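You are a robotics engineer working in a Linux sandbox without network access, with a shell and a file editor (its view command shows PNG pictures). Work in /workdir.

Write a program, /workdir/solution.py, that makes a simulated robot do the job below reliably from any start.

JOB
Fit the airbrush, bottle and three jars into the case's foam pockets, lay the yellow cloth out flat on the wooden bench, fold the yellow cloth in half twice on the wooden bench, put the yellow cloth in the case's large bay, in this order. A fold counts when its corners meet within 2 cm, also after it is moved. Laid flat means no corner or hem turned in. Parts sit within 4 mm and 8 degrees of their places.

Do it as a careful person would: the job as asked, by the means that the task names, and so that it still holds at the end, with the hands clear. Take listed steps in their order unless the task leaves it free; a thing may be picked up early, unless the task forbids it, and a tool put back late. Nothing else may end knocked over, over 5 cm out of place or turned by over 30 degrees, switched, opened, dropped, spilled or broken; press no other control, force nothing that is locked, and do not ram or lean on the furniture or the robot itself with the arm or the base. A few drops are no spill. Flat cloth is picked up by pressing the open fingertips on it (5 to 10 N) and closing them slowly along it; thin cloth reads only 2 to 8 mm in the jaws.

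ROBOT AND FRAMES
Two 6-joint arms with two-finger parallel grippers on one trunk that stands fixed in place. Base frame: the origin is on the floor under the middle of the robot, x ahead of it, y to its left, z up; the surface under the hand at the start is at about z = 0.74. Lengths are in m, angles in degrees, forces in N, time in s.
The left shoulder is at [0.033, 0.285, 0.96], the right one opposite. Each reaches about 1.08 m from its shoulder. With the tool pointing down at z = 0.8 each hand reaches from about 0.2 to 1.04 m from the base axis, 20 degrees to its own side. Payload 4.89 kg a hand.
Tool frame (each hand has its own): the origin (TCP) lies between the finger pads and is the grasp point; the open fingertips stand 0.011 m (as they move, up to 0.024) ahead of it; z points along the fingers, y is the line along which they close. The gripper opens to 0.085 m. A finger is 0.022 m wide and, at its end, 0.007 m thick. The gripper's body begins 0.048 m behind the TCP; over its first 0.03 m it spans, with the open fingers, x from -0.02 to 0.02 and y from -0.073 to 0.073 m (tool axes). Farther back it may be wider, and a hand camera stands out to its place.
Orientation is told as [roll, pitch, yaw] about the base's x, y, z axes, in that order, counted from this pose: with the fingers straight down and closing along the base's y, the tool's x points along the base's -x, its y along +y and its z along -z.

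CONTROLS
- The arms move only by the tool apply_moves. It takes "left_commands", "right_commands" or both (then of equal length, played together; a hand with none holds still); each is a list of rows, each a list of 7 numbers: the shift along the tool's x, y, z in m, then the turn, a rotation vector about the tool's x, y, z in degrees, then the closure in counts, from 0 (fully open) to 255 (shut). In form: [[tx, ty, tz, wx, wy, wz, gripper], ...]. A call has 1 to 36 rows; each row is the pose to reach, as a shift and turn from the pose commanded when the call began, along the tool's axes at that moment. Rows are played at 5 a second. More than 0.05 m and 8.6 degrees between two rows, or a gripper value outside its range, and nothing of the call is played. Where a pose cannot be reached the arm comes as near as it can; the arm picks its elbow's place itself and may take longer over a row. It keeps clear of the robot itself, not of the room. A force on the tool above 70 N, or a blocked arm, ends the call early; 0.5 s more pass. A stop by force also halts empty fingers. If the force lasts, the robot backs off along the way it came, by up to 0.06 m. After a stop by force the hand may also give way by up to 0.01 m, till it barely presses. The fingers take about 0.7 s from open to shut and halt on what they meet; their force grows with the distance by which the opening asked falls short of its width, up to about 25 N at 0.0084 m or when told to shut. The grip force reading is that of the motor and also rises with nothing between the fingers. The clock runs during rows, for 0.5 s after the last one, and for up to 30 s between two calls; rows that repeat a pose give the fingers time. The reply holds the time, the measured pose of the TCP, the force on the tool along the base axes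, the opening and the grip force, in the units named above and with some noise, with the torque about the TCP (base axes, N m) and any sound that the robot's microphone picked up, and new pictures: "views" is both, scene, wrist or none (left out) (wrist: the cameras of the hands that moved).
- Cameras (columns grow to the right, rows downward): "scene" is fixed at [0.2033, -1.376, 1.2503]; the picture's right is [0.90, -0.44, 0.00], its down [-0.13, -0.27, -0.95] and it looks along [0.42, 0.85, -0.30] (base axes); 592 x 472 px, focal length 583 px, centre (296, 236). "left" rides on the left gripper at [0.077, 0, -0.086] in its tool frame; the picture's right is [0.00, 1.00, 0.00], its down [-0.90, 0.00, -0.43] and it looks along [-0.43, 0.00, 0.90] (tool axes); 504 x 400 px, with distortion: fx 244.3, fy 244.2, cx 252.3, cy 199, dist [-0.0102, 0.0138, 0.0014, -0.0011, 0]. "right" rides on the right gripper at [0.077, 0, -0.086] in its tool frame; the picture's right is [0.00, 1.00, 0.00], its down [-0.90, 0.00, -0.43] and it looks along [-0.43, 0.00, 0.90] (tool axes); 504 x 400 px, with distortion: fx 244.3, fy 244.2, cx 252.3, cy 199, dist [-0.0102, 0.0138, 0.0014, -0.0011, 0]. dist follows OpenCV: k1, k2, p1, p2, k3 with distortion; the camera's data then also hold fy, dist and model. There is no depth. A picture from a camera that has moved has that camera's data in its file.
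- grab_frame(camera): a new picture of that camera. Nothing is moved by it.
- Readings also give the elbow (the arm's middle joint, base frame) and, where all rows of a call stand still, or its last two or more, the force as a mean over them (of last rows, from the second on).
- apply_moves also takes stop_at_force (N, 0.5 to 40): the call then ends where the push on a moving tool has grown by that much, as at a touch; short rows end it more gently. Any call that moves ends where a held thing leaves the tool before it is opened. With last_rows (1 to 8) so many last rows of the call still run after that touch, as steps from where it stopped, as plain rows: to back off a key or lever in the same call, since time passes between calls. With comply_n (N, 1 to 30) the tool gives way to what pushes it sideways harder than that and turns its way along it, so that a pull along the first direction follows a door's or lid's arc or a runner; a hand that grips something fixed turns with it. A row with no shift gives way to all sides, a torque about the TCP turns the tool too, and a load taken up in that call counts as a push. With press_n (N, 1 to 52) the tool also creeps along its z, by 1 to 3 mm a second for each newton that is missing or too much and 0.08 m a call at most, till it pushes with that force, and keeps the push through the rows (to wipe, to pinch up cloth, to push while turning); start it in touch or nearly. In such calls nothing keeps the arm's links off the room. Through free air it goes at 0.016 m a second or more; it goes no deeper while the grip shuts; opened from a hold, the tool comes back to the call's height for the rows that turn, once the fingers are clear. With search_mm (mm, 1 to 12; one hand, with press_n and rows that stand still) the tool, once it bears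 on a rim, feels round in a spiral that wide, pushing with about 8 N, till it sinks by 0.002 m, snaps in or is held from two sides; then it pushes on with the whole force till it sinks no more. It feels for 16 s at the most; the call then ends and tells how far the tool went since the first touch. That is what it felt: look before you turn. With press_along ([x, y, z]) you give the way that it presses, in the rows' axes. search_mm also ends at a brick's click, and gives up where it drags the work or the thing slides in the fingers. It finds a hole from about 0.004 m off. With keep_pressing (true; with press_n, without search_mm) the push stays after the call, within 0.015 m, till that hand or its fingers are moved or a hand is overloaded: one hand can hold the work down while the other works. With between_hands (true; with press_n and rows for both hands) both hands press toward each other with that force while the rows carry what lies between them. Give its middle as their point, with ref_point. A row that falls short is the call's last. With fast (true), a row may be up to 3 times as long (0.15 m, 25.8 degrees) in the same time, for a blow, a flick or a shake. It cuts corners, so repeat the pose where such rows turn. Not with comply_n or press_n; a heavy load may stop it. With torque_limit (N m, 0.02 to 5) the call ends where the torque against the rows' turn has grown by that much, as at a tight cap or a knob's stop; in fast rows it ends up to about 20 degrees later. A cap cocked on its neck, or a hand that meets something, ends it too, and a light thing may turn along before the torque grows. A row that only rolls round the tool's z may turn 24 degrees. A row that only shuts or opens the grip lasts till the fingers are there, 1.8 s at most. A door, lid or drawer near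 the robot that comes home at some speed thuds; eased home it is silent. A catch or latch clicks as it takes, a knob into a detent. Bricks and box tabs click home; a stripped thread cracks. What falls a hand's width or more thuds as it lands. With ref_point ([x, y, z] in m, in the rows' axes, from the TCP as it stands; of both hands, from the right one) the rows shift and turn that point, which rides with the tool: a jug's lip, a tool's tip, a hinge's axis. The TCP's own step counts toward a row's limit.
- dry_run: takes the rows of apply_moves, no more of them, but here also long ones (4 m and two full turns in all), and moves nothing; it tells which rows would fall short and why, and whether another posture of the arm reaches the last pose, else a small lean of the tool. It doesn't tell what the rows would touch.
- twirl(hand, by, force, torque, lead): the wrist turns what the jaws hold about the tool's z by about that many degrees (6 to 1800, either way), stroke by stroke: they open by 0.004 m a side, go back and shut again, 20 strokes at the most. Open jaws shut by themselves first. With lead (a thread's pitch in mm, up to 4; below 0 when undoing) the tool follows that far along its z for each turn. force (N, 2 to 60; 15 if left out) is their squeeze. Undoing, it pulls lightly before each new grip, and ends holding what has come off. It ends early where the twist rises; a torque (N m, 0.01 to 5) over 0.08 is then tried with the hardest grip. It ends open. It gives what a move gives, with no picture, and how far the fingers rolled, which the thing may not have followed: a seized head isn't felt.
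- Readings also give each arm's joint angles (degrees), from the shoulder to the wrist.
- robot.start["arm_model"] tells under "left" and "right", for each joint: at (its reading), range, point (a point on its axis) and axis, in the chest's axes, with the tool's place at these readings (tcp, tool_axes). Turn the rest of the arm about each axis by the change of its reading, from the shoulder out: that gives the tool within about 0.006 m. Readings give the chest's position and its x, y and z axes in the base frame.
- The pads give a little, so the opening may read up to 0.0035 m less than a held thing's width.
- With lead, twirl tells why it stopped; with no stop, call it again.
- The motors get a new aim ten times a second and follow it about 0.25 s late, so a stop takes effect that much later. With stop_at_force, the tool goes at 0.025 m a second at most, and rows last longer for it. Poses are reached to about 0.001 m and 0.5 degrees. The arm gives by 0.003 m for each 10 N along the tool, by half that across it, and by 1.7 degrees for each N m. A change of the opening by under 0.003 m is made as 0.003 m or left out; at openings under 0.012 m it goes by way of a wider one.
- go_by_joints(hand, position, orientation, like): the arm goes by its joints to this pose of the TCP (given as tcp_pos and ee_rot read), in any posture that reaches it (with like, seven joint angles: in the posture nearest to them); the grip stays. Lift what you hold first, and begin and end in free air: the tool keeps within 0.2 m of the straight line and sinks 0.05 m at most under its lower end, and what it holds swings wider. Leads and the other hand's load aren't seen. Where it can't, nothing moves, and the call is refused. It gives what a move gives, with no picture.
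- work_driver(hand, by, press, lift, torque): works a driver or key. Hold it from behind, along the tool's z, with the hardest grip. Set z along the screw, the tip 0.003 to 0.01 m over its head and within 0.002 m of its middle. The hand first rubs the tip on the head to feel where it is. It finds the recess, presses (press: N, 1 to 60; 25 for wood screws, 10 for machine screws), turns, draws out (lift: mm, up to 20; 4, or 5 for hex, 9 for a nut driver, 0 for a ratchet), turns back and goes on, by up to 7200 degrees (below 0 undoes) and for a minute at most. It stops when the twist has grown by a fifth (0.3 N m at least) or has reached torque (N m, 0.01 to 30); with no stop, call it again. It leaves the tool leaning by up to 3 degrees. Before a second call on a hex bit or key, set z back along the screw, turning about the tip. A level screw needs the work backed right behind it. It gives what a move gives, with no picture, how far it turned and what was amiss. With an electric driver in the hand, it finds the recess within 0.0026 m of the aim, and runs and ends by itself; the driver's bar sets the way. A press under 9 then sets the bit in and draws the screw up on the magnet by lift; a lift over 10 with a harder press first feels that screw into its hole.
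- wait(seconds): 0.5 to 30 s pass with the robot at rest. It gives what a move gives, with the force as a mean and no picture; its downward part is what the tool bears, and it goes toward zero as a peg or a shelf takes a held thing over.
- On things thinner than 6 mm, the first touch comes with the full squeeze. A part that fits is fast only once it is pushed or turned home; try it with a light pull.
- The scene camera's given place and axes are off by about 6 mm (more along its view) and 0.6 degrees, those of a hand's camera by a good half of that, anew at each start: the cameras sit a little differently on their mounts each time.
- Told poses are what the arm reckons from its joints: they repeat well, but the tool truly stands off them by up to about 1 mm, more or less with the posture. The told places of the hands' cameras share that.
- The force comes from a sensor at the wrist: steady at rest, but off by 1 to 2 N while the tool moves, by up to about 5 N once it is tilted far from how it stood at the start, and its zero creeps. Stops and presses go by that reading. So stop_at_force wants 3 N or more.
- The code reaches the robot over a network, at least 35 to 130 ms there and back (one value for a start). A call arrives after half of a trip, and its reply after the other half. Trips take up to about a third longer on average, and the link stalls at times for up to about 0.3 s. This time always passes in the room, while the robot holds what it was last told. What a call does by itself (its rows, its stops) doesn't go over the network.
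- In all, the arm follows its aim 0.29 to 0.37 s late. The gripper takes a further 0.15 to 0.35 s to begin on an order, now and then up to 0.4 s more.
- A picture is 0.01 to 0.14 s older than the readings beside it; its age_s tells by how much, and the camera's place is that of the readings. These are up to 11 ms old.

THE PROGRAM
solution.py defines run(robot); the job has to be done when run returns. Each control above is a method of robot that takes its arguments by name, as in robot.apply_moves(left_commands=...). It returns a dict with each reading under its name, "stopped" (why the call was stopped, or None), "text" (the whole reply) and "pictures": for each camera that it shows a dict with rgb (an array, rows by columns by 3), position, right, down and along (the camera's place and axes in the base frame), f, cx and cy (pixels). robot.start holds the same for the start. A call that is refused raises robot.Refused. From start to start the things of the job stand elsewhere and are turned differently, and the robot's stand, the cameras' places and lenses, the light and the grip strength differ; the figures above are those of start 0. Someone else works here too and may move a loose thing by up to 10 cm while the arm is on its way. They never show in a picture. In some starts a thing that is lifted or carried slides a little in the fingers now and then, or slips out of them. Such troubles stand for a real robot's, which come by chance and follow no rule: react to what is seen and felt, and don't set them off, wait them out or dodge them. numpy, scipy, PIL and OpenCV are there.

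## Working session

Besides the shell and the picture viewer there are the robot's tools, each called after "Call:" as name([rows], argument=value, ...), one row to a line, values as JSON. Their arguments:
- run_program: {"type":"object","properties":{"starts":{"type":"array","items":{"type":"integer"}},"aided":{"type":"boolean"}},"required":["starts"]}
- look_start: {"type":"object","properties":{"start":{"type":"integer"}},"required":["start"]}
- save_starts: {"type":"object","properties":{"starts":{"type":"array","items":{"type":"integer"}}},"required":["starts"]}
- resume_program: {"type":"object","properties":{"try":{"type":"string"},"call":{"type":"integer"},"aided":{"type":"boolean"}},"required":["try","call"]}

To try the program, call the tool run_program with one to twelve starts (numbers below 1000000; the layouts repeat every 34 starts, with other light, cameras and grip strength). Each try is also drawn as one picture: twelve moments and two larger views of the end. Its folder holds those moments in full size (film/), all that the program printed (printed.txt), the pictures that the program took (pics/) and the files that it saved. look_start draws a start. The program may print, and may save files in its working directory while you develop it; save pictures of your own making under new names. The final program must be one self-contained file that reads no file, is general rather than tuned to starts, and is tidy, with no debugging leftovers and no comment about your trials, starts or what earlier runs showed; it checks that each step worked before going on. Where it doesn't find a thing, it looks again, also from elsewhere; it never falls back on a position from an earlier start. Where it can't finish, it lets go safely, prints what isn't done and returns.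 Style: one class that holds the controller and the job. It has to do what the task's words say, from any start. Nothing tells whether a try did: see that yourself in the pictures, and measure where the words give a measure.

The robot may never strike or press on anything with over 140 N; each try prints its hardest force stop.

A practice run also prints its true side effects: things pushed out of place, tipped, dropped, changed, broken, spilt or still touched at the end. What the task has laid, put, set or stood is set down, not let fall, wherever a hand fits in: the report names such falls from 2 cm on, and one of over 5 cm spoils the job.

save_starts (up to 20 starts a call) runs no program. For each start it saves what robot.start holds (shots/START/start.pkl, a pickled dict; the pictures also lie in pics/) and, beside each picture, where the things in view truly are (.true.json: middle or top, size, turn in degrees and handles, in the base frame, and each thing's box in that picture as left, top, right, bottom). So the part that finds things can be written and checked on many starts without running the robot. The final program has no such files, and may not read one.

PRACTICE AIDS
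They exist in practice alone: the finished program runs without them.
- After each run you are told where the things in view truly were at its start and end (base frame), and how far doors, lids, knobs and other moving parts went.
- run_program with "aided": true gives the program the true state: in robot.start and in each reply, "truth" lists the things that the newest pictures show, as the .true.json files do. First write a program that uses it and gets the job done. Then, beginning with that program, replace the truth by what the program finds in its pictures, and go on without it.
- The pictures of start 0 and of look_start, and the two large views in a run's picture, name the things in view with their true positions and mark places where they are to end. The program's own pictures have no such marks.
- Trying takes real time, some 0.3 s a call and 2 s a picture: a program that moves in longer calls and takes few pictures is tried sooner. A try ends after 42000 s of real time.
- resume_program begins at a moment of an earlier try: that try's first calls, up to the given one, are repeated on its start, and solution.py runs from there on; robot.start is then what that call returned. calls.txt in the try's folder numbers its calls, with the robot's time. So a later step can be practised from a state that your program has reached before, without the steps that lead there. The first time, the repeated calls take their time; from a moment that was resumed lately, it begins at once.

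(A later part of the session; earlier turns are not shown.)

```bash
cd /workdir; cat src/80_cloth.py
```

```text
    # ------------------------------------------------------------------ laying the cloth out flat

    def bite(self, shape):
        """Takes the cloth by a lobe of it and lifts it; gives the hand."""
        inner = shape.inner[::37]
        depth = np.linalg.norm(inner[:, None] - shape.rim[::5], axis=2).min(axis=1)
        merit = np.linalg.norm(inner - shape.middle, axis=1) - 3 * np.maximum(0.028 - depth, 0) + np.minimum(self.free(inner, 0.02), 0.06)
        for point in self.bitten[-3:] + [tip.p for tip in tips(shape) if roughness(tip) < 0.012]:
            merit -= 0.08 * (np.linalg.norm(inner - point, axis=1) < 0.05)
        order = np.argsort(-merit)
        for uneven, p in [*itertools.product((0.001, 0.009), inner[order[:40:2]]), *itertools.product((0.009,), inner[order[40::2]])]:
            for hand in sorted(HANDS, key=lambda hand: abs(norm(p - self.arms[hand].base) - 0.6)):
                for grips in self.grip_choices({hand: (p, np.cross(UP, unit(p - shape.middle)))}, 0.06, uneven):
                    self.bitten.append(p)
                    if not self.pinch(grips, 0.06, 7):
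                        raise Trouble("the jaws missed the cloth")
                    self.move({hand: [self.within_arms({hand: lifted(grips[hand], 0.26)})[hand]]})
                    return hand
        raise Trouble("the cloth is out of reach")

    def open_out(self, shape):
        """Lays the crumpled cloth down as a triangle, keeps one end in hand, and spreads it by that end and a free corner."""
        self.find_diagonal(self.bite(shape))
        grips = {hand: self.pose(hand) for hand in HANDS}
        outline = rim_of([(0.02, 0.235), (0.02, -0.235), (-0.25, -0.05), (-0.25, 0.05)])
        lay = next(filter(self.can_lay, self.lays([(grips, 0), (grips, 180)], outline, 0.22, final=False)), None)
        if lay is None:
            raise Trouble("there is no room to lay the cloth down")
        self.drag(lay)
        apex = lay.end - 0.22 * toward(lay.out)
        hand = min(HANDS, key=lambda hand: abs(norm((apex - self.arms[hand].base)[:2]) - 0.6))
        self.holding = OTHER[hand]
        self.release([hand], toward(lay.out))
        held = Record(p=at_height(self.pose(self.holding)[0], 0))
        crease = unit(at_height(lay.end, 0) - held.p)
        for _ in range(3):
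            self.cloth_at = (2 * apex + self.pose(hand)[0]) / 3
            shape = self.see_cloth(0.33, looks=1)
            corners = [tip for tip in tips(shape) if 0.21 < norm(tip.p - held.p) < 0.355 and tip.angle > 55]
            twins = len(corners) > 1 and np.ptp([(tip.p - held.p) @ crease for tip in corners]) > 0.045
            corners.sort(key=(lambda tip: (tip.p - held.p) @ crease) if twins else roughness)
            if not any(self.spread({hand: tip, self.holding: held}, shape, 0.29, twins and tip is corners[0]) for tip in corners):
                break
            if not self.holding:
                return
        raise Trouble("no free corner of the cloth was to be had")

    def best_sides(self, shape, crosswise=False):
        """The sides by which to take the nearly open cloth, the best first: whole hems across from what is amiss."""
        found = sides(shape)
        amiss = lambda side: min([0.06] + [other.fault for other in found if other.inward @ side.inward < -0.7])
        rank = lambda side: side.fault - 0.15 * amiss(side) - 0.002 * side.inward @ self.led + 0.02 * crosswise * abs(side.inward @ self.led)
        return sorted(found, key=rank)

    @staticmethod
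    def shared_out(ends):
        """The ways to share two places out between the hands."""
        return [dict(zip(HANDS, pair)) for pair in sorted((ends, ends[::-1]), key=lambda pair: pair[1].p[1] - pair[0].p[1])
                if unit(pair[0].p - pair[1].p)[1] > -0.3]

    def lay_again(self, shape, fault, crosswise):
        """Spreads the nearly open cloth anew, by a side with no more than some fault; False where none is fit for that."""
        return any(self.spread(corners, shape, 0.27) for side in self.best_sides(shape, crosswise) if side.fault < fault
                   for corners in self.shared_out(side.ends))

    def tug(self, side, pulls=(0.1, 0.08, 0.06), least_gap=-0.02):
        """Slides the cloth along by one hem, so that pleats and what is tucked under roll out; False where there is no room."""
        line, hem = np.cross(UP, side.inward), (side.middle, turn(UP, heading(-side.inward)))
        on_hem = lambda tip: tip.p + 0.007 * side.inward + 0.036 * line * np.sign(line @ (side.middle - tip.p))
        square, goals = oblong(CLOTH_SIDE, CLOTH_SIDE, CLOTH_SIDE), []
        for pull, drift, swing in itertools.product(pulls, (0, 0.012, -0.012, 0.024, -0.024), (0, 4, -4, 8, -8)):
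            p, R = placed(hem, (np.array([pull, drift, 0]), turn(UP, swing)))
            gap = self.free(p + square @ R.T).min()
            if gap > least_gap:
                goals.append((min(gap, 0.012) + 0.2 * pull - 0.1 * abs(drift) - 4e-4 * abs(swing), p, R))
        choices = [grips for corners in self.shared_out(side.ends)
                   for grips in self.grip_choices({hand: (on_hem(tip), line) for hand, tip in corners.items()}, 0.04)]
        for (_, *goal), grips in itertools.product(sorted(goals, key=lambda entry: -entry[0]), choices[:2]):
            shifts = {hand: placed(goal, relative(hem, grip))[0] - grip[0] for hand, grip in grips.items()}
            ends = {hand: (p + shifts[hand], R) for hand, (p, R) in grips.items()}
            if self.free(np.array([p for p, _ in ends.values()])).min() > 0.014 and self.leeway_through([ends]) > 0.004:
                self.touch_down(grips, 0.04, 5)
                self.rub(shifts, (0.04, 0.04), 5, 8)
                self.cloth_at = at_height(placed(goal, ([-CLOTH_SIDE / 2, 0, 0], np.eye(3)))[0], self.top)
                return True
        return False

    def draw_flat(self, shape):
        """Sets a fingertip on each of two facing hems, where the cloth is shortest, and draws them apart; False where that is of no use."""
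        box, found = bounds(shape), []
        for way, offset, share in itertools.product(box.axes.T[:2], (0, 0.133, -0.133), np.linspace(0, 1, 5)):
            line = Record(way=way, aside=offset * np.cross(UP, way))
            ends = crossings(shape, box.middle + line.aside, way)
            lack = CLOTH_SIDE + 0.004 - norm(ends[0] - ends[1])
            use = lack - 0.03 * sum(abs(other.way @ way) > 0.7 and norm(other.aside - line.aside) < 0.07 for other in self.drawn)
            places, shifts = ends + np.outer([-0.006, 0.006], way), np.outer([share, share - 1], way) * (lack + 0.022)
            line.ends, line.middle = [Record(p=p, shift=shift) for p, shift in zip(places, shifts)], box.middle + shifts.mean(axis=0)
            gap = self.free(line.middle + oblong(CLOTH_SIDE / 2 + 0.01, CLOTH_SIDE + 0.02, CLOTH_SIDE) @ turn(UP, heading(way)).T).min()
            if use > 0.005 and lack < 0.1 and self.free(np.vstack([places, places + shifts])).min() > 0.012:
                found.append((use - 0.08 * abs(offset) + 0.5 * min(gap, 0.01) - 0.004 * abs(share - 0.5), line))
        for _, line in sorted(found, key=lambda entry: -entry[0]):
            for pair in self.shared_out(line.ends):
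                for grips in self.grip_choices({hand: (end.p, line.way) for hand, end in pair.items()}, 0.0):
                    if self.leeway_through([{hand: (p + pair[hand].shift, R) for hand, (p, R) in grips.items()}]) > 0.004:
                        self.touch_down(grips, 0.0, 6)
                        self.rub({hand: end.shift for hand, end in pair.items()}, (0.0, 0.0), 6, 9)
                        self.cloth_at = at_height(line.middle, self.top)
                        self.drawn.append(line)
                        return True
        return False

    def spread(self, corners, shape, depth, lengthwise=False):
        """Lifts the cloth by two neighbouring corners and lays it out trailing; False where the hands have no room for that.

        A corner that shows only a strip beside another layer is pinched lengthwise: with the jaws closing along the hem."""
        line = unit(corners["left"].p - corners["right"].p)
        inward = np.cross(UP, line) * np.sign(np.cross(UP, line) @ (shape.middle - corners["left"].p))
        places = {}
        for hand in self.idle():
            along, across = sorted((turn(UP, way) @ -corners[hand].out for way in (45, -45)), key=lambda side: side @ inward, reverse=bool(lengthwise))
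            places[hand] = corners[hand].p + SIDE_IN * along + (HEM_IN + PINCH / 2) * across, across
        choices = [{**{hand: self.pose(hand) for hand in HANDS}, **grips} for grips in self.grip_choices(places, PINCH)[:2]]
        holds = [({hand: squared(pose, inward if lengthwise and hand in places else line) for hand, pose in grips.items()}, heading(-inward))
                 for grips in choices]
        lay = self.plan_spread(holds, depth)
        if lay is None or lay.gap < -0.025:
            return False
        grips = choices[[hold is lay.grips for hold, _ in holds].index(True)]
        if not self.pinch({hand: grips[hand] for hand in places}, PINCH):
            self.unpinch(list(places))
            return True
        self.holding = None
        start = {hand: way[0] for hand, way in self.drag_way(lay).items()}
        onward = ((start["left"][0] + start["right"][0] - grips["left"][0] - grips["right"][0]) / 2 + 0.14 * inward) / 2
        steps = [self.within_arms({hand: (at_height(p + shift, self.top + z), R) for hand, (p, R) in lay.grips.items()})
                 for shift, z in ((0.08 * inward, 0.17), (onward, depth + 0.05))]
        self.through(steps, speed=0.17)
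        self.carry_to(start)
        if len(places) == 1 or norm(corners["left"].p - corners["right"].p) < CLOTH_SIDE - 0.005:
            self.stretch()
        lay.hold = {hand: (unit(p) * (self.span() - 0.0005) / 2, R) for hand, (p, R) in lay.hold.items()}
        self.drag(lay)
        self.led, self.tugs, self.drawn = toward(lay.out), 0, []
        self.smooth_out(self.led)
        self.cloth_at = lay.end - 0.07 * self.led
        return True

    # ------------------------------------------------------------------ folding and stowing

    def fold_holds(self, shape):
        """Ways to pinch the flat cloth at both ends of a middle line, each with the heading in which to lay it then.

        The half that comes to lie on top creeps forward in laying, so the line is set back by a little."""
        box, holds = bounds(shape), []
        for across in (*box.axes.T[:2], *-box.axes.T[:2]):
            line, half = nearest_side(box, np.cross(UP, across))
            ends = [Record(p=crossings(shape, box.middle + way * (half - FOLD_IN) * line, across).mean(axis=0) - 0.0046 * across) for way in (1, -1)]
            for pair in self.shared_out(ends):
                choices = self.grip_choices({hand: (end.p, across) for hand, end in pair.items()}, PINCH)
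                holds += [(grips, heading(across)) for grips in choices[:1]]
        return holds

    def fold_once(self, shape, spines):
        """Lifts the flat cloth by its middle line and lays it down doubled.

        Like the next two steps, it gives the sides on which the cloth's folds then lie, or None where there is no room."""
        depth = (CLOTH_SIDE - PINCH) / 2
        can_turn = functools.cache(lambda out, *end: self.plan_turn(
            Record(middle=end + (CLOTH_SIDE / 4 - depth) * toward(out), axes=turn(UP, out), size=CLOTH_SIDE * np.array([0.5, 1.04])), toward(out)))
        outline = oblong(depth + 0.025, depth + 0.077, CLOTH_SIDE + 0.04)
        lays = self.lays(self.fold_holds(shape), outline, depth, slide=0.06, sag=0.0, height=0.031, course=90, enough=0.005)
        lay = next((lay for lay in lays if lay.gap > 0 and can_turn(lay.out, *lay.end) and self.can_lay(lay)), None)
        if lay is None:
            return None
        if not self.pinch(lay.grips, PINCH):
            self.unpinch(HANDS)
            return spines
        self.through([moved(lay.grips, 0.12 * UP), self.within_arms(moved(lay.grips, (depth + 0.03) * UP))], speed=0.12)
        self.drag(lay)
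        self.release(HANDS, toward(lay.out))
        return [toward(lay.out)]

    def can_scoop(self, edge, out):
        """Whether there is bare bench for a finger outside an edge."""
        return self.free(edge + 0.016 * out + np.outer([0.011, -0.011], np.cross(UP, out))).min() > 0.002

    def plan_turn(self, box, spine):
        """The roomiest way to turn one end of the doubled cloth over onto the other, such that it can be stowed then; or None.

        The jaws open while they still lean, and draw out level over the far end, so that they don't drag the cloth along."""
        (spine, half_width), found = nearest_side(box, spine), []
        widths = [0.008, 0.016] + [0.024] * 11
        for side, hand in itertools.product((1, -1), HANDS):
            way, half = nearest_side(box, side * np.cross(UP, spine))
            radius = half - TWO_LAYERS.inset - 0.004
            for stands in self.stands({hand: box.middle + (TWO_LAYERS.inset - half) * way}, -way, TWO_LAYERS.opening):
                arc = [self.edge_poses(moved(stands, radius * (1 - np.cos(t)) * way), way, 0.011 + 0.6 * radius * np.sin(t),
                                       np.interp(t, [0, np.pi], [-TWO_LAYERS.lean, TURNING_LEAN])) for t in np.linspace(0, np.pi, 7)]
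                off = [self.edge_poses(moved(stands, (2 * radius + 0.075 * t) * way), -way, 0.011, np.interp(t, [0, 0.8], [-TURNING_LEAN, 0]), width)
                       for t, width in zip(np.clip(np.arange(-4, 9) / 8, 0, 1), widths)]
                tall = [thing for thing in self.boxes.values() if thing.top > self.top + 0.01]
                room = min(self.leeway_through(arc + off[4::4]), *(self.hand_room(hand, step[hand], widths[-1], tall) for step in off[4::2]))
                if room > 0.003 and self.can_scoop(box.middle - half * way, -way):
                    folded = Record(middle=box.middle + half / 2 * way, axes=turn(UP, heading(way)), size=np.array([half, 2 * half_width]))
                    found.append((room, Record(stands=stands, way=way, arc=arc[1:], off=off, widths=widths, folded=folded,
                                               curl=box.middle + (half - 0.008) * way + (0.047 - half_width) * spine)))
        return next((plan for _, plan in sorted(found, key=lambda entry: -entry[0]) if self.plan_stow(plan.folded, [spine, -plan.way])), None)

    def fold_again(self, shape, spines):
        """Scoops up one end of the doubled cloth, turns it over onto the other, and pats it flat."""
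        plan = self.plan_turn(bounds(shape), spines[0])
        if plan is None:
            return None
        if not self.scoop(plan.stands, -plan.way, TWO_LAYERS):
            self.unscoop(plan.stands, -plan.way, TWO_LAYERS)
            return spines
        self.through(plan.arc, speed=0.13)
        self.play(per_hand(plan.off), {hand: [self.counts(width) for width in plan.widths] for hand in plan.stands})
        self.pat(plan.curl, plan.way, 0.025)
        self.cloth_at = at_height(plan.folded.middle, self.top)
        return spines + [-plan.way]

    def plan_stow(self, box, spines):
        """The way to take the folded cloth by its hems and lay it trailing into the bay that turns it least; or None."""
        (way, half), (aside, half_width) = (nearest_side(box, -spine) for spine in spines)
        across, depth = (half_width - 0.047) * aside, 2 * half - FOUR_LAYERS.inset
        bay = self.case[0] + self.case[1] @ BAY_MIDDLE
        line = np.linspace(box.middle, bay, 20)
        high = max(thing.top for thing in self.boxes.values() if outside(thing, line).min() < 0.14) - self.top + depth + 0.04
        up = [(-0.3 * depth, 0.7 * depth), (-0.7 * depth, depth), (-0.7 * depth, high)]
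        down = [(-depth - 0.085, high), (-depth - 0.085, depth + 0.035), (-depth - 0.05, depth + 0.005), (-depth, depth - 0.012), (0.006, 0.034)]
        found = []
        for hand, half_turn in itertools.product(HANDS, (0, 180)):
            swing = wrap(heading(self.case[1][:, 0]) + half_turn - heading(way))
            frame = turn(UP, swing)
            end, out = bay + frame @ ((BAY_SIZE[0] / 2 - 0.023 - FOUR_LAYERS.inset) * way + across - 0.005 * aside), frame @ way
            for stands in self.stands({hand: box.middle + (half - FOUR_LAYERS.inset) * way + across}, way, FOUR_LAYERS.opening):
                ends = {hand: (end, frame @ stands[hand][1])}
                peel = [self.edge_poses(moved(stands, x * way), way, z, 0) for x, z in up]
                lay = [{hand: on_edge(end + x * out + z * UP, ends[hand][1], out, 0)} for x, z in down]
                room = self.leeway_through(peel + lay + [self.edge_poses(ends, out, 0.004, 0, FOUR_LAYERS.opening)])
                if room > 0.003 and self.can_scoop(box.middle + half * way + across, way):
                    found.append((abs(swing) - 2000 * min(room, 0.012), Record(stands=stands, way=way, peel=peel, lay=lay, ends=ends, out=out, frame=frame)))
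        return min(found, key=lambda entry: entry[0], default=(0, None))[1]

    def stow(self, shape, spines):
        """Scoops the folded cloth up, lays it into the bay, and pats it flat."""
        if not self.check_case(self.close_up(self.case[0], self.top + 0.2)):
            self.cloth_at = None
            raise Trouble("the case isn't where it was")
        plan = self.plan_stow(bounds(shape), spines)
        if plan is None:
            return None
        if not self.scoop(plan.stands, plan.way, FOUR_LAYERS):
            self.unscoop(plan.stands, plan.way, FOUR_LAYERS)
            return spines
        self.through(plan.peel, speed=0.12)
        self.keep_hold(plan.stands)
        self.through(plan.lay[:2], speed=0.13, turn_speed=30)
        self.cloth_at = self.case[0] + self.case[1] @ BAY_MIDDLE
        self.through(plan.lay[2:], speed=0.1)
        self.unscoop(plan.ends, plan.out, FOUR_LAYERS)
        for end, _ in plan.ends.values():
            self.pat(end + 0.038 * plan.out, plan.out, 0.004)
        return [plan.frame @ spine for spine in spines]

    def in_bay(self, shape):
        return bool(np.all(np.abs(((shape.rim - self.case[0]) @ self.case[1] - BAY_MIDDLE)[:, :2]) < np.array(BAY_SIZE) / 2 + 0.008))

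    def flatten(self, shape, crosswise):
        """One step toward the cloth lying flat: draws while they help, then two tugs, else another lay."""
        share, box = shape.area / CLOTH_SIDE ** 2, bounds(shape)
        gained, self.share = share > self.share + 0.015, share
        if not neat(shape, 0, 1) and share > 0.8 and max(box.excess, box.lack) < 0.035 and (gained or len(self.drawn) < 2) and self.draw_flat(shape):
            return
        self.tugs += 1
        hems = [side for side in self.best_sides(shape) if side.fault < 0.04]
        trailing = [side for side in hems if side.inward @ self.led > 0.8]
        if trailing and self.tugs == 1 and share > 0.7 and self.tug(trailing[0]):
            return
        if hems and self.tugs <= 2 and share > 0.9 and self.tug(hems[0]):
            return
        if share < 0.58 or not self.lay_again(shape, 0.1 if share > 0.66 else 0.03, crosswise):
            self.open_out(shape)

    def slide_clear(self, shape):
        """Slides the flat cloth off the bench's edge or a thing that it lies on; False where it lies clear, or can't be slid."""
        gap = self.free(shape.rim).min()
        if gap > -0.005 or self.tugs > 3:
            return False
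        self.tugs += 1
        return any(self.tug(side, (0.025, 0.04, 0.06), least) for least in (0.0, gap + 0.007) for side in self.best_sides(shape))

    def put_cloth_away(self):
        """Takes the cloth on, step by step, from whatever state it is seen in."""
        spines = []
        for step in range(CLOTH_STEPS):
            try:
                if self.cloth_at is None:
                    self.survey()
                    self.note_packed()
                    if self.cloth_at is None:
                        break
                shape = self.see_cloth(0.3 if len(spines) == 2 else 0.41)
                slack, after = 1 + 0.06 * max(step - STRICT_STEPS, 0), None
                if neat(shape, len(spines), slack):
                    if len(spines) == 2 and self.in_bay(shape):
                        return
                    if not spines and self.slide_clear(shape):
                        continue
                    if spines or self.free(shape.rim).min() > -0.014 * slack ** 2:
                        after = (self.fold_once, self.fold_again, self.stow)[len(spines)](shape, spines)
                spines = after or []
                if after is None:
                    self.flatten(shape, crosswise=step > 8)
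            except Trouble as trouble:
                print("trying again:", trouble)
                self.put_down()
        raise Trouble("the cloth isn't folded in the bay")

    def check_all(self):
        """Looks whether the parts are still in their pockets, and fits in again what isn't."""
        self.boxes = {name: box for name, box in self.boxes.items() if name not in self.packed}
        if not self.check_pockets(range(len(PLACES))):
            self.pack()

    def run(self):
        steps = [("finding the way round", self.calibrate), ("fitting the parts into their pockets", self.pack),
                 ("making room on the bench", self.make_room), ("laying out, folding and stowing the cloth", self.put_cloth_away),
                 ("the last check of the pockets", self.check_all)]
        try:
            while steps:
                steps[0][1]()
                steps.pop(0)
        except (Trouble, self.robot.Refused) as trouble:
            print(f"stopped, since {trouble}; not done:", ", ".join(name for name, _ in steps))
        self.put_down()
        self.travel(self.others_parked({}), brisk=True)
```

```bash
cd /workdir; cat src/00_head.py src/75_lay.py
```

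```text
"""Packs an airbrush kit into its case, then spreads, folds and stows the yellow cloth."""
import functools
import itertools
from types import SimpleNamespace as Record

import cv2
import numpy as np
from scipy import ndimage, optimize
from scipy.spatial.transform import Rotation

HANDS = ("left", "right")
OTHER = {"left": "right", "right": "left"}
UP = np.array([0.0, 0.0, 1.0])
TOOL_DOWN = np.diag([-1.0, 1.0, -1.0])
FULL_OPENING = 0.0853
CAMERA_PLACE = np.array([0.077, 0.0, -0.086])
HAND_BALLS = np.array([[0.08, 0, -0.095, 0.032], [0.05, 0, -0.125, 0.03], [0, 0.045, -0.06, 0.028],
                       [0, -0.045, -0.06, 0.028], [0, 0.035, -0.01, 0.022], [0, -0.035, -0.01, 0.022],
                       [0, 0, 0.005, 0.02]])
FINGER_REACH = 0.0238
CLEAR_HEIGHT = 0.15
# Straight pieces of the open gripper's outline as its own camera sees it: one half, tool axes, mm.
GRIPPER_EDGES = np.array([[9.1, -43.1, 9.0, 9.2, -47.8, 9.1], [-10.9, -42.4, -25.7, -10.9, -42.5, 8.4],
                          [-9.1, -42.9, 11.0, 5.4, -42.8, 11.0], [-11.0, -45.4, -27.0, -11.0, -42.3, -27.0],
                          [17.2, -21.7, -58.7, 17.1, -29.1, -50.1], [11.0, -7.2, -49.7, 10.9, -13.6, -49.6],
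                          [10.9, -0.6, -51.6, 10.6, -6.0, -50.0], [7.7, -55.1, -9.7, 7.7, -55.1, -24.6],
                          [8.4, -58.4, -32.6, 7.9, -65.3, -34.6]]).reshape(-1, 2, 3) / 1000

BENCH_SIZE = (0.79, 1.19)
BOARD_SIZE = (0.2, 0.24, 0.008)
MAP_STEP, SHAPE_STEP = 0.004, 0.0015
SURVEY_STOPS, SURVEY_HEIGHT = [(0.4, 0.36, -0.16), (0.56, 0.3, -0.24), (0.72, 0.36, -0.16)], 0.33

# The case in its own axes: the origin under its middle, the large bay toward +y.
CASE_SIZE = (0.2386, 0.3426, 0.0315)
BAY_MIDDLE, BAY_SIZE = np.array([0.0, 0.066, 0.004]), (0.232, 0.204)
FOAM_TOP, POCKET_FLOOR = 0.0245, 0.0135
ROUND_POCKETS = [(0.0838, -0.0677, 0.0199), (0.0239, -0.0657, 0.0164), (-0.0319, -0.0657, 0.0164), (-0.0877, -0.0657, 0.0164)]
AIRBRUSH_POCKET = np.array([
    (-81.7, -138), (-81.7, -121.2), (-52.7, -121.2), (-52.7, -95.8), (-33.1, -95.8), (-33.1, -121.2), (-18.6, -121.2),
    (-18.6, -111.4), (-7, -111.4), (-7, -121.2), (3.1, -121.2), (3.1, -103.7), (30.8, -103.7), (30.8, -121.2),
    (71.8, -121.2), (71.8, -138), (30.8, -138), (30.8, -155.5), (3.1, -155.5), (3.1, -138), (-3, -138), (-3, -163.5),
    (-22.9, -163.5), (-22.9, -138)]) / 1000

CASE_SHARE = 0.32
PACK_STEPS = 26

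CLOTH_SIDE = 0.33
HANG_HEIGHT = 0.52
HOLDS_CLOTH = 0.0007
CLOTH_STEPS, STRICT_STEPS = 36, 16
PINCH = 0.05
HEM_IN, SIDE_IN, FOLD_IN = 0.014, 0.016, 0.022
# Scooping up the edge of folded cloth: how far in the inner finger pins it, the jaws' opening, how high that finger stands
# over the outer one, the greatest lean, the push, and the least opening at which the jaws hold all layers.
TWO_LAYERS = Record(inset=0.036, opening=0.044, thick=0.002, lean=8, force=10, held=0.003)
FOUR_LAYERS = Record(inset=0.064, opening=0.074, thick=0.0033, lean=7, force=11, held=0.0057)
TURNING_LEAN, PAT_OPENING = 40, 0.066
MOST_PUSH = 0.038


class Trouble(Exception):
    """A step that can't be done."""


def unit(v):
    v = np.asarray(v, float)
    return v / max(np.linalg.norm(v), 1e-12)


def norm(v):
    return float(np.linalg.norm(v))


def wrap(degrees):
    return (degrees + 180.0) % 360.0 - 180.0


def turn(axis, degrees):
    return Rotation.from_rotvec(unit(axis) * degrees, degrees=True).as_matrix()


def tool(roll=0.0, pitch=0.0, yaw=0.0):
    """Tool axes (as columns) for an orientation as the robot tells it."""
    return Rotation.from_euler("xyz", [roll, pitch, yaw], degrees=True).as_matrix() @ TOOL_DOWN


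def heading(v):
    return float(np.degrees(np.arctan2(v[1], v[0])))


def upright(R):
    return tool(yaw=heading(-R[:, 0]))


def toward(degrees):
    return np.array([np.cos(np.radians(degrees)), np.sin(np.radians(degrees)), 0.0])


def at_height(p, z):
    return np.array([p[0], p[1], z], float)


def finger_reach(opening):
    """How far the fingertips stand ahead of the TCP."""
    return float(np.interp(opening, [0, 0.02, 0.04, 0.055, 0.07, FULL_OPENING], [FINGER_REACH, 0.0237, 0.0225, 0.0202, 0.0165, 0.011]))


def angle_about(axis, a, b):
    """Angle from a to b round the axis."""
    a, b = a - axis * (a @ axis), b - axis * (b @ axis)
    return float(np.degrees(np.arctan2(axis @ np.cross(a, b), a @ b)))


def gap_between(balls, others):
    return float(np.min(np.linalg.norm(balls[:, None, :3] - others[None, :, :3], axis=2) - balls[:, 3:] - others[:, 3]))


def box_at(middle, yaw, size, top, rounding=0.0):
    return Record(middle=at_height(middle, 0), yaw=yaw, half=np.array(size[:2]) / 2 - rounding, top=top, rounding=rounding)


def outside(box, points):
    """Level distance of points from an upright box, below zero inside it."""
    local = np.abs((np.asarray(points)[..., :2] - box.middle[:2]) @ turn(UP, box.yaw)[:2, :2]) - box.half
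    return np.linalg.norm(np.maximum(local, 0), axis=-1) + np.minimum(local.max(axis=-1), 0) - box.rounding


def placed(frame, pose):
    """A pose that is given in a frame's axes, in the axes that the frame is given in."""
    return frame[0] + frame[1] @ pose[0], frame[1] @ pose[1]


def relative(frame, pose):
    return frame[1].T @ (pose[0] - frame[0]), frame[1].T @ pose[1]


def backed(pose, distance):
    """A tool pose, drawn back along the fingers."""
    return pose[0] - distance * pose[1][:, 2], pose[1]


def lifted(pose, height):
    return pose[0] + height * UP, pose[1]


def per_hand(steps):
    """Each hand's list of poses, from steps that have a pose for every hand."""
    return {hand: [step[hand] for step in steps] for hand in steps[0]}


def degrees_between(a, b):
    return float(np.degrees(np.arccos(np.clip(unit(a) @ unit(b), -1, 1))))


    # ------------------------------------------------------------------ pinching and laying

    def footing(self, place, R, opening):
        """The pose in which jaws that come down at a place meet something, and how far a fingertip is off the ground then."""
        swept = [(x, y, finger_reach(opening)) for x in (-0.011, 0, 0.011) for y in np.linspace(-opening / 2, opening / 2, 11)]
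        points = at_height(place, 0) + np.vstack([finger_points(opening), swept]) @ R.T
        boxes = [box for name, box in self.boxes.items() if name not in ("case", "shirt")] + case_boxes(self.case)
        z = max(self.top - points[:, 2].min(), *((box.top - points[:, 2])[outside(box, points) < 0.003].max(initial=0) for box in boxes))
        fingertips = place + np.outer([1, -1], R[:, 1]) * (opening + 0.007) / 2
        return (at_height(place, z), R), z - finger_reach(opening) - self.ground(fingertips).min()

    def grip_choices(self, places, opening, uneven=0.001):
        """Poses for hands that close along given directions at given places, the roomiest first."""
        found = []
        for flips in itertools.product((-90, 90), repeat=len(places)):
            feet = {hand: self.footing(p, tool(yaw=heading(closing) + flip), opening) for (hand, (p, closing)), flip in zip(places.items(), flips)}
            if all(off < uneven for _, off in feet.values()):
                grips = {hand: pose for hand, (pose, _) in feet.items()}
                between = self.apart(self.others_parked(grips))
                if min(between, *(self.room(hand, *lifted(grips[hand], z), margin=2.0) for hand in grips for z in (0, 0.13))) > 0.004:
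                    roll = sum(max(abs(self.posture(hand, *grips[hand]).joints[5]) - 100, 0) for hand in grips)
                    found.append((min(between, 0.1) - 0.001 * roll, grips))
        return [grips for _, grips in sorted(found, key=lambda entry: -entry[0])]

    def stands(self, places, out, opening):
        """Ways for the hands to stand with one pad at each place and the other farther out; each as places and upright axes."""
        return [{hand: (places[hand], R) for hand, (_, R) in grips.items()}
                for grips in self.grip_choices({hand: (p + opening / 2 * out, out) for hand, p in places.items()}, opening)]

    def edge_poses(self, stands, out, height, lean, opening=0.0):
        """The poses of hands that lean toward out, their inner pads' ends so high over their stands."""
        return {hand: on_edge(at_height(p, self.ground(p) + height), R, out, lean, opening) for hand, (p, R) in stands.items()}

    def press(self, hands, force):
        self.play({hand: [self.pose(hand)] * 6 for hand in hands}, press_n=force)

    def touch_down(self, grips, opening, force):
        """Sets open fingertips on the cloth."""
        self.come({hand: lifted(pose, 0.025) for hand, pose in grips.items()}, opening)
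        self.move({hand: [lifted(pose, 0.006)] for hand, pose in grips.items()}, speed=0.025, stop_at_force=6)
        self.press(grips, force)

    def rub(self, shifts, openings, force, rows):
        """Takes the jaws from one opening to another and each hand along by its shift, with the fingertips pressed down all the while."""
        shares = np.clip(np.arange(rows + 2) / rows, 0, 1)
        widths = np.interp(shares, [0, 1], openings)
        ways = [(t, finger_reach(openings[0]) - finger_reach(width)) for t, width in zip(shares, widths)]
        self.play({hand: [backed((self.pose(hand)[0] + t * shift, self.pose(hand)[1]), -sink) for t, sink in ways[:1] + ways[:-1]]
                   for hand, shift in shifts.items()}, {hand: [self.counts(width) for width in widths] for hand in shifts}, press_n=force)

    def pinch(self, grips, opening, force=8):
        """Pinches the lying cloth and lifts it a little; False where a hand has got none."""
        self.touch_down(grips, opening, force)
        self.rub(dict.fromkeys(grips, 0.0), (opening, 0.0), force, 10)
        self.shift(list(grips), 0.025 * UP, speed=0.06)
        return all(HOLDS_CLOTH < self.opening(hand) < 0.014 for hand in grips)

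    def scoop(self, stands, out, layers):
        """One finger pins the folded cloth while the other comes in along the bench under its edge; False where layers are left behind."""
        widths = np.interp(np.arange(12), [0, 10], [layers.opening, 0])
        leans = np.minimum(np.degrees(np.arcsin(layers.thick / (widths + 0.007))), layers.lean)
        steps = [self.edge_poses(stands, out, layers.thick, lean, width) for lean, width in zip(leans, widths)]
        self.touch_down(steps[0], layers.opening, layers.force)
        self.play({hand: [(step[hand][0] + self.pose(hand)[0] - steps[0][hand][0], step[hand][1]) for step in steps[:1] + steps[:-1]] for hand in stands},
                  {hand: [self.counts(width) for width in widths] for hand in stands}, press_n=layers.force)
        self.shift(list(stands), 0.02 * UP, speed=0.06)
        return all(layers.held < self.opening(hand) < 0.016 for hand in stands)

    def unscoop(self, stands, out, layers):
        """Sets scooped cloth down; the inner finger pins it while the other draws out from under its edge."""
        wide = layers.opening - 0.004
        self.through([self.edge_poses(stands, out, 0.008, 0)], speed=0.05)
        self.press(stands, 4)
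        self.rub(dict.fromkeys(stands, wide / 2 * out), (0.0, wide), 4, 6)
        self.rise(stands)

    def pat(self, place, out, slide):
        """Presses the curled edge of folded cloth flat, with open jaws that slide toward out as they come down on it."""
        hands = sorted(HANDS, key=lambda hand: norm(self.pose(hand)[0] - place))
        for grips in [grips for hand in hands for grips in self.grip_choices({hand: (place, np.cross(UP, out))}, PAT_OPENING, 0.009)][:1]:
            self.come(moved(grips, 0.035 * UP - slide * out), PAT_OPENING)
            self.through([moved(grips, 0.025 * UP - slide * out), moved(grips, 0.007 * UP)], speed=0.04)
            self.press(grips, 6)
            self.rise(grips)

    def land(self, hands, back=0.0):
        """Lowers shut fingers onto the cloth that they hold, moving back over the last of the way."""
        ways = {}
        for hand in hands:
            p, R = self.pose(hand)
            z = self.ground(p, 0.012) + FINGER_REACH + 0.005
            ways[hand] = [(at_height(p, min(p[2], z + 0.026)), R), (at_height(p + back, z), R)]
        self.move(ways, speed=0.05)

    def unpinch(self, hands):
        """Undoes a pinch that went wrong."""
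        self.land(hands)
        self.press(hands, 5)
        self.rub(dict.fromkeys(hands, 0.0), (0.0, PINCH), 5, 4)
        self.rise(hands)

    def smooth_out(self, out):
        """Sets the held hem down so that it isn't turned in, draws out the slack behind it, and strokes it flat."""
        self.land(HANDS, -0.025 * out)
        self.shift(HANDS, 0.055 * out, speed=0.08)
        self.press(HANDS, 13)
        self.rub(dict.fromkeys(HANDS, 0.031 * out), (0.0, 0.062), 13, 9)
        self.rise(HANDS)

    def release(self, hands, out):
        """Lets the laid cloth go, the hands moving toward out so that the fingers behind don't rub over it."""
        share, opening = np.linspace(0, 1, 5)[[1, 2, 3, 4, 4]], 0.044
        self.play({hand: [(self.pose(hand)[0] + t * opening / 2 * out, self.pose(hand)[1]) for t in share] for hand in hands},
                  {hand: [self.counts(min(1.5 * t, 1) * opening) for t in share] for hand in hands})
        self.rise(hands)

    def leeway_through(self, steps):
        """The least clearance through steps that end on the bench and through rising from there, with an idle hand parked."""
        return self.leeway(per_hand([self.others_parked(step) for step in [*steps, moved(steps[-1], 0.13 * UP)]]))

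    @staticmethod
    def in_frame(poses, facing):
        """Poses as seen from their middle, looking in a direction."""
        frame, middle = turn(UP, facing), np.mean([p for p, _ in poses.values()], axis=0)
        return {hand: (frame.T @ (p - middle) * [1, 1, 0], frame.T @ R) for hand, (p, R) in poses.items()}

    def drag_way(self, lay):
        """Waypoints that lay down cloth hanging so deep under the fingers, trailing as they move out to their end."""
        frame, depth, touch = turn(UP, lay.out), lay.depth, lay.depth + lay.sag + FINGER_REACH
        steps = [(-depth - lay.slide, touch + 0.03, lay.lean), (-depth - lay.slide + 0.005, touch + 0.012, lay.lean),
                 (-depth, touch - 0.02, lay.lean), (-0.02, lay.height + 0.008, 0), (0.0, lay.height, 0)]
        return {hand: [(at_height(lay.end + frame @ (p + [x, 0, 0]), self.ground(lay.end + frame @ p, 0.015) + z),
                        frame @ turn([0, 1, 0], lean) @ R) for x, z, lean in steps] for hand, (p, R) in lay.hold.items()}

    def lays(self, holds, outline, depth, final=True, slide=0.07, sag=0.022, height=0.032, course=0, enough=0.04):
        """Ways to lay the cloth down, the best first: those that have enough room round it, near the robot's middle and on course.

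        Each way to hold it gives the hands' poses and the heading in which it may be dragged from them. The outline is
        seen from the hands' middle, looking that way. Unless the lay is final, the cloth may lie on the board."""
        grid, found = self.bench_grid(0.0125), []
        off_all, off_tall, off_tall_on_way = self.free_map(), self.free_map(0.02), self.free_map(0.02, edge=False)
        for (grips, facing), out in itertools.product(holds, range(-180, 180, 10)):
            hold, frame, ends = self.in_frame(grips, facing), turn(UP, out), grid
            if abs(wrap(out - facing)) > 125 or (len(hold) == 2 and unit(frame @ hold["left"][0])[1] < -0.01):
                continue
            for hand, (p, _) in hold.items():
                ends = ends[self.within_reach(hand, ends + frame @ (p + [0.07, 0, 0]), 0.31, 0.9)
                            & self.within_reach(hand, ends + frame @ (p - [depth + slide, 0, 0]), 0.3, 0.92)]
            lying = ends[:, None] + outline @ frame.T
            clear = off_all(lying).min(axis=1)
            touching = lying - (depth + slide + 0.02 + outline[:, 0].min()) * toward(out)
            gap = np.minimum(clear if final else off_tall(lying).min(axis=1), off_tall_on_way(touching).min(axis=1) + 0.03)
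            merit = (np.minimum(gap, enough) + 0.1 * np.minimum(clear, 2 * enough) - 0.008 * abs(np.sin(np.radians(out - course)))
                     - 4e-5 * abs(wrap(out - facing)) - 0.03 * np.linalg.norm(lying.mean(axis=1)[:, :2] - [0.58, 0], axis=1))
            found += [(merit[k] - 1e-4 * lean, Record(grips=grips, hold=hold, end=ends[k], out=out, swing=wrap(out - facing), gap=gap[k], depth=depth,
                                                      slide=slide, sag=sag, height=height, lean=lean))
                      for k in np.argsort(-merit)[:15:3] for lean in (0, 22)]
        return [lay for _, lay in sorted(found, key=lambda entry: -entry[0])[:400]]

    def can_lay(self, lay):
        rows = {hand: [lifted(lay.grips[hand], 0.03), *points, lifted((points[-1][0] + 0.07 * toward(lay.out), points[-1][1]), 0.12)]
                for hand, points in self.drag_way(lay).items()}
        return self.leeway({hand: rows.get(hand, [self.park(hand)] * 7) for hand in HANDS}) > 0.006

    def plan_spread(self, holds, depth):
        """Where to lay the cloth out by two corners, with room to stroke its hem forward and to tug it back."""
        return next(filter(self.can_lay, self.lays(holds, oblong(depth - 0.02, CLOTH_SIDE + 0.05, CLOTH_SIDE), depth, height=0.07)), None)

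    def carry_to(self, goals):
        """Carries the cloth to where the hands are at their goals, turning two hands as one."""
        if len(goals) == 1:
            return self.move({hand: [goal] for hand, goal in goals.items()}, speed=0.13, turn_speed=30)
        start = {hand: self.pose(hand) for hand in HANDS}
        middles = [(poses["left"][0] + poses["right"][0]) / 2 for poses in (start, goals)]
        lines = [poses["left"][0] - poses["right"][0] for poses in (start, goals)]
        swing = wrap(heading(lines[1]) - heading(lines[0]))
        ways = {hand: Rotation.from_matrix(start[hand][1].T @ turn(UP, -swing) @ goals[hand][1]).as_rotvec() for hand in HANDS}
        targets = {hand: [] for hand in HANDS}
        for t in np.linspace(0, 1, 2 + int(abs(swing) / 15))[1:]:
            line = toward(heading(lines[0]) + t * swing) * (norm(lines[0]) + t * (norm(lines[1]) - norm(lines[0])))
            for hand in HANDS:
                targets[hand].append((middles[0] + t * (middles[1] - middles[0]) + self.side(hand) * line / 2,
                                      turn(UP, t * swing) @ start[hand][1] @ Rotation.from_rotvec(t * ways[hand]).as_matrix()))
        return self.move(targets, speed=0.16, turn_speed=34)

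    def drag(self, lay):
        """Lays the hanging cloth down."""
        points = self.drag_way(lay)
        self.carry_to({hand: way[0] for hand, way in points.items()})
        self.cloth_at = lay.end - lay.depth / 2 * toward(lay.out)
        self.keep_hold(points)
        self.move({hand: way[1:] for hand, way in points.items()}, speed=0.11)
        self.keep_hold(points)
```

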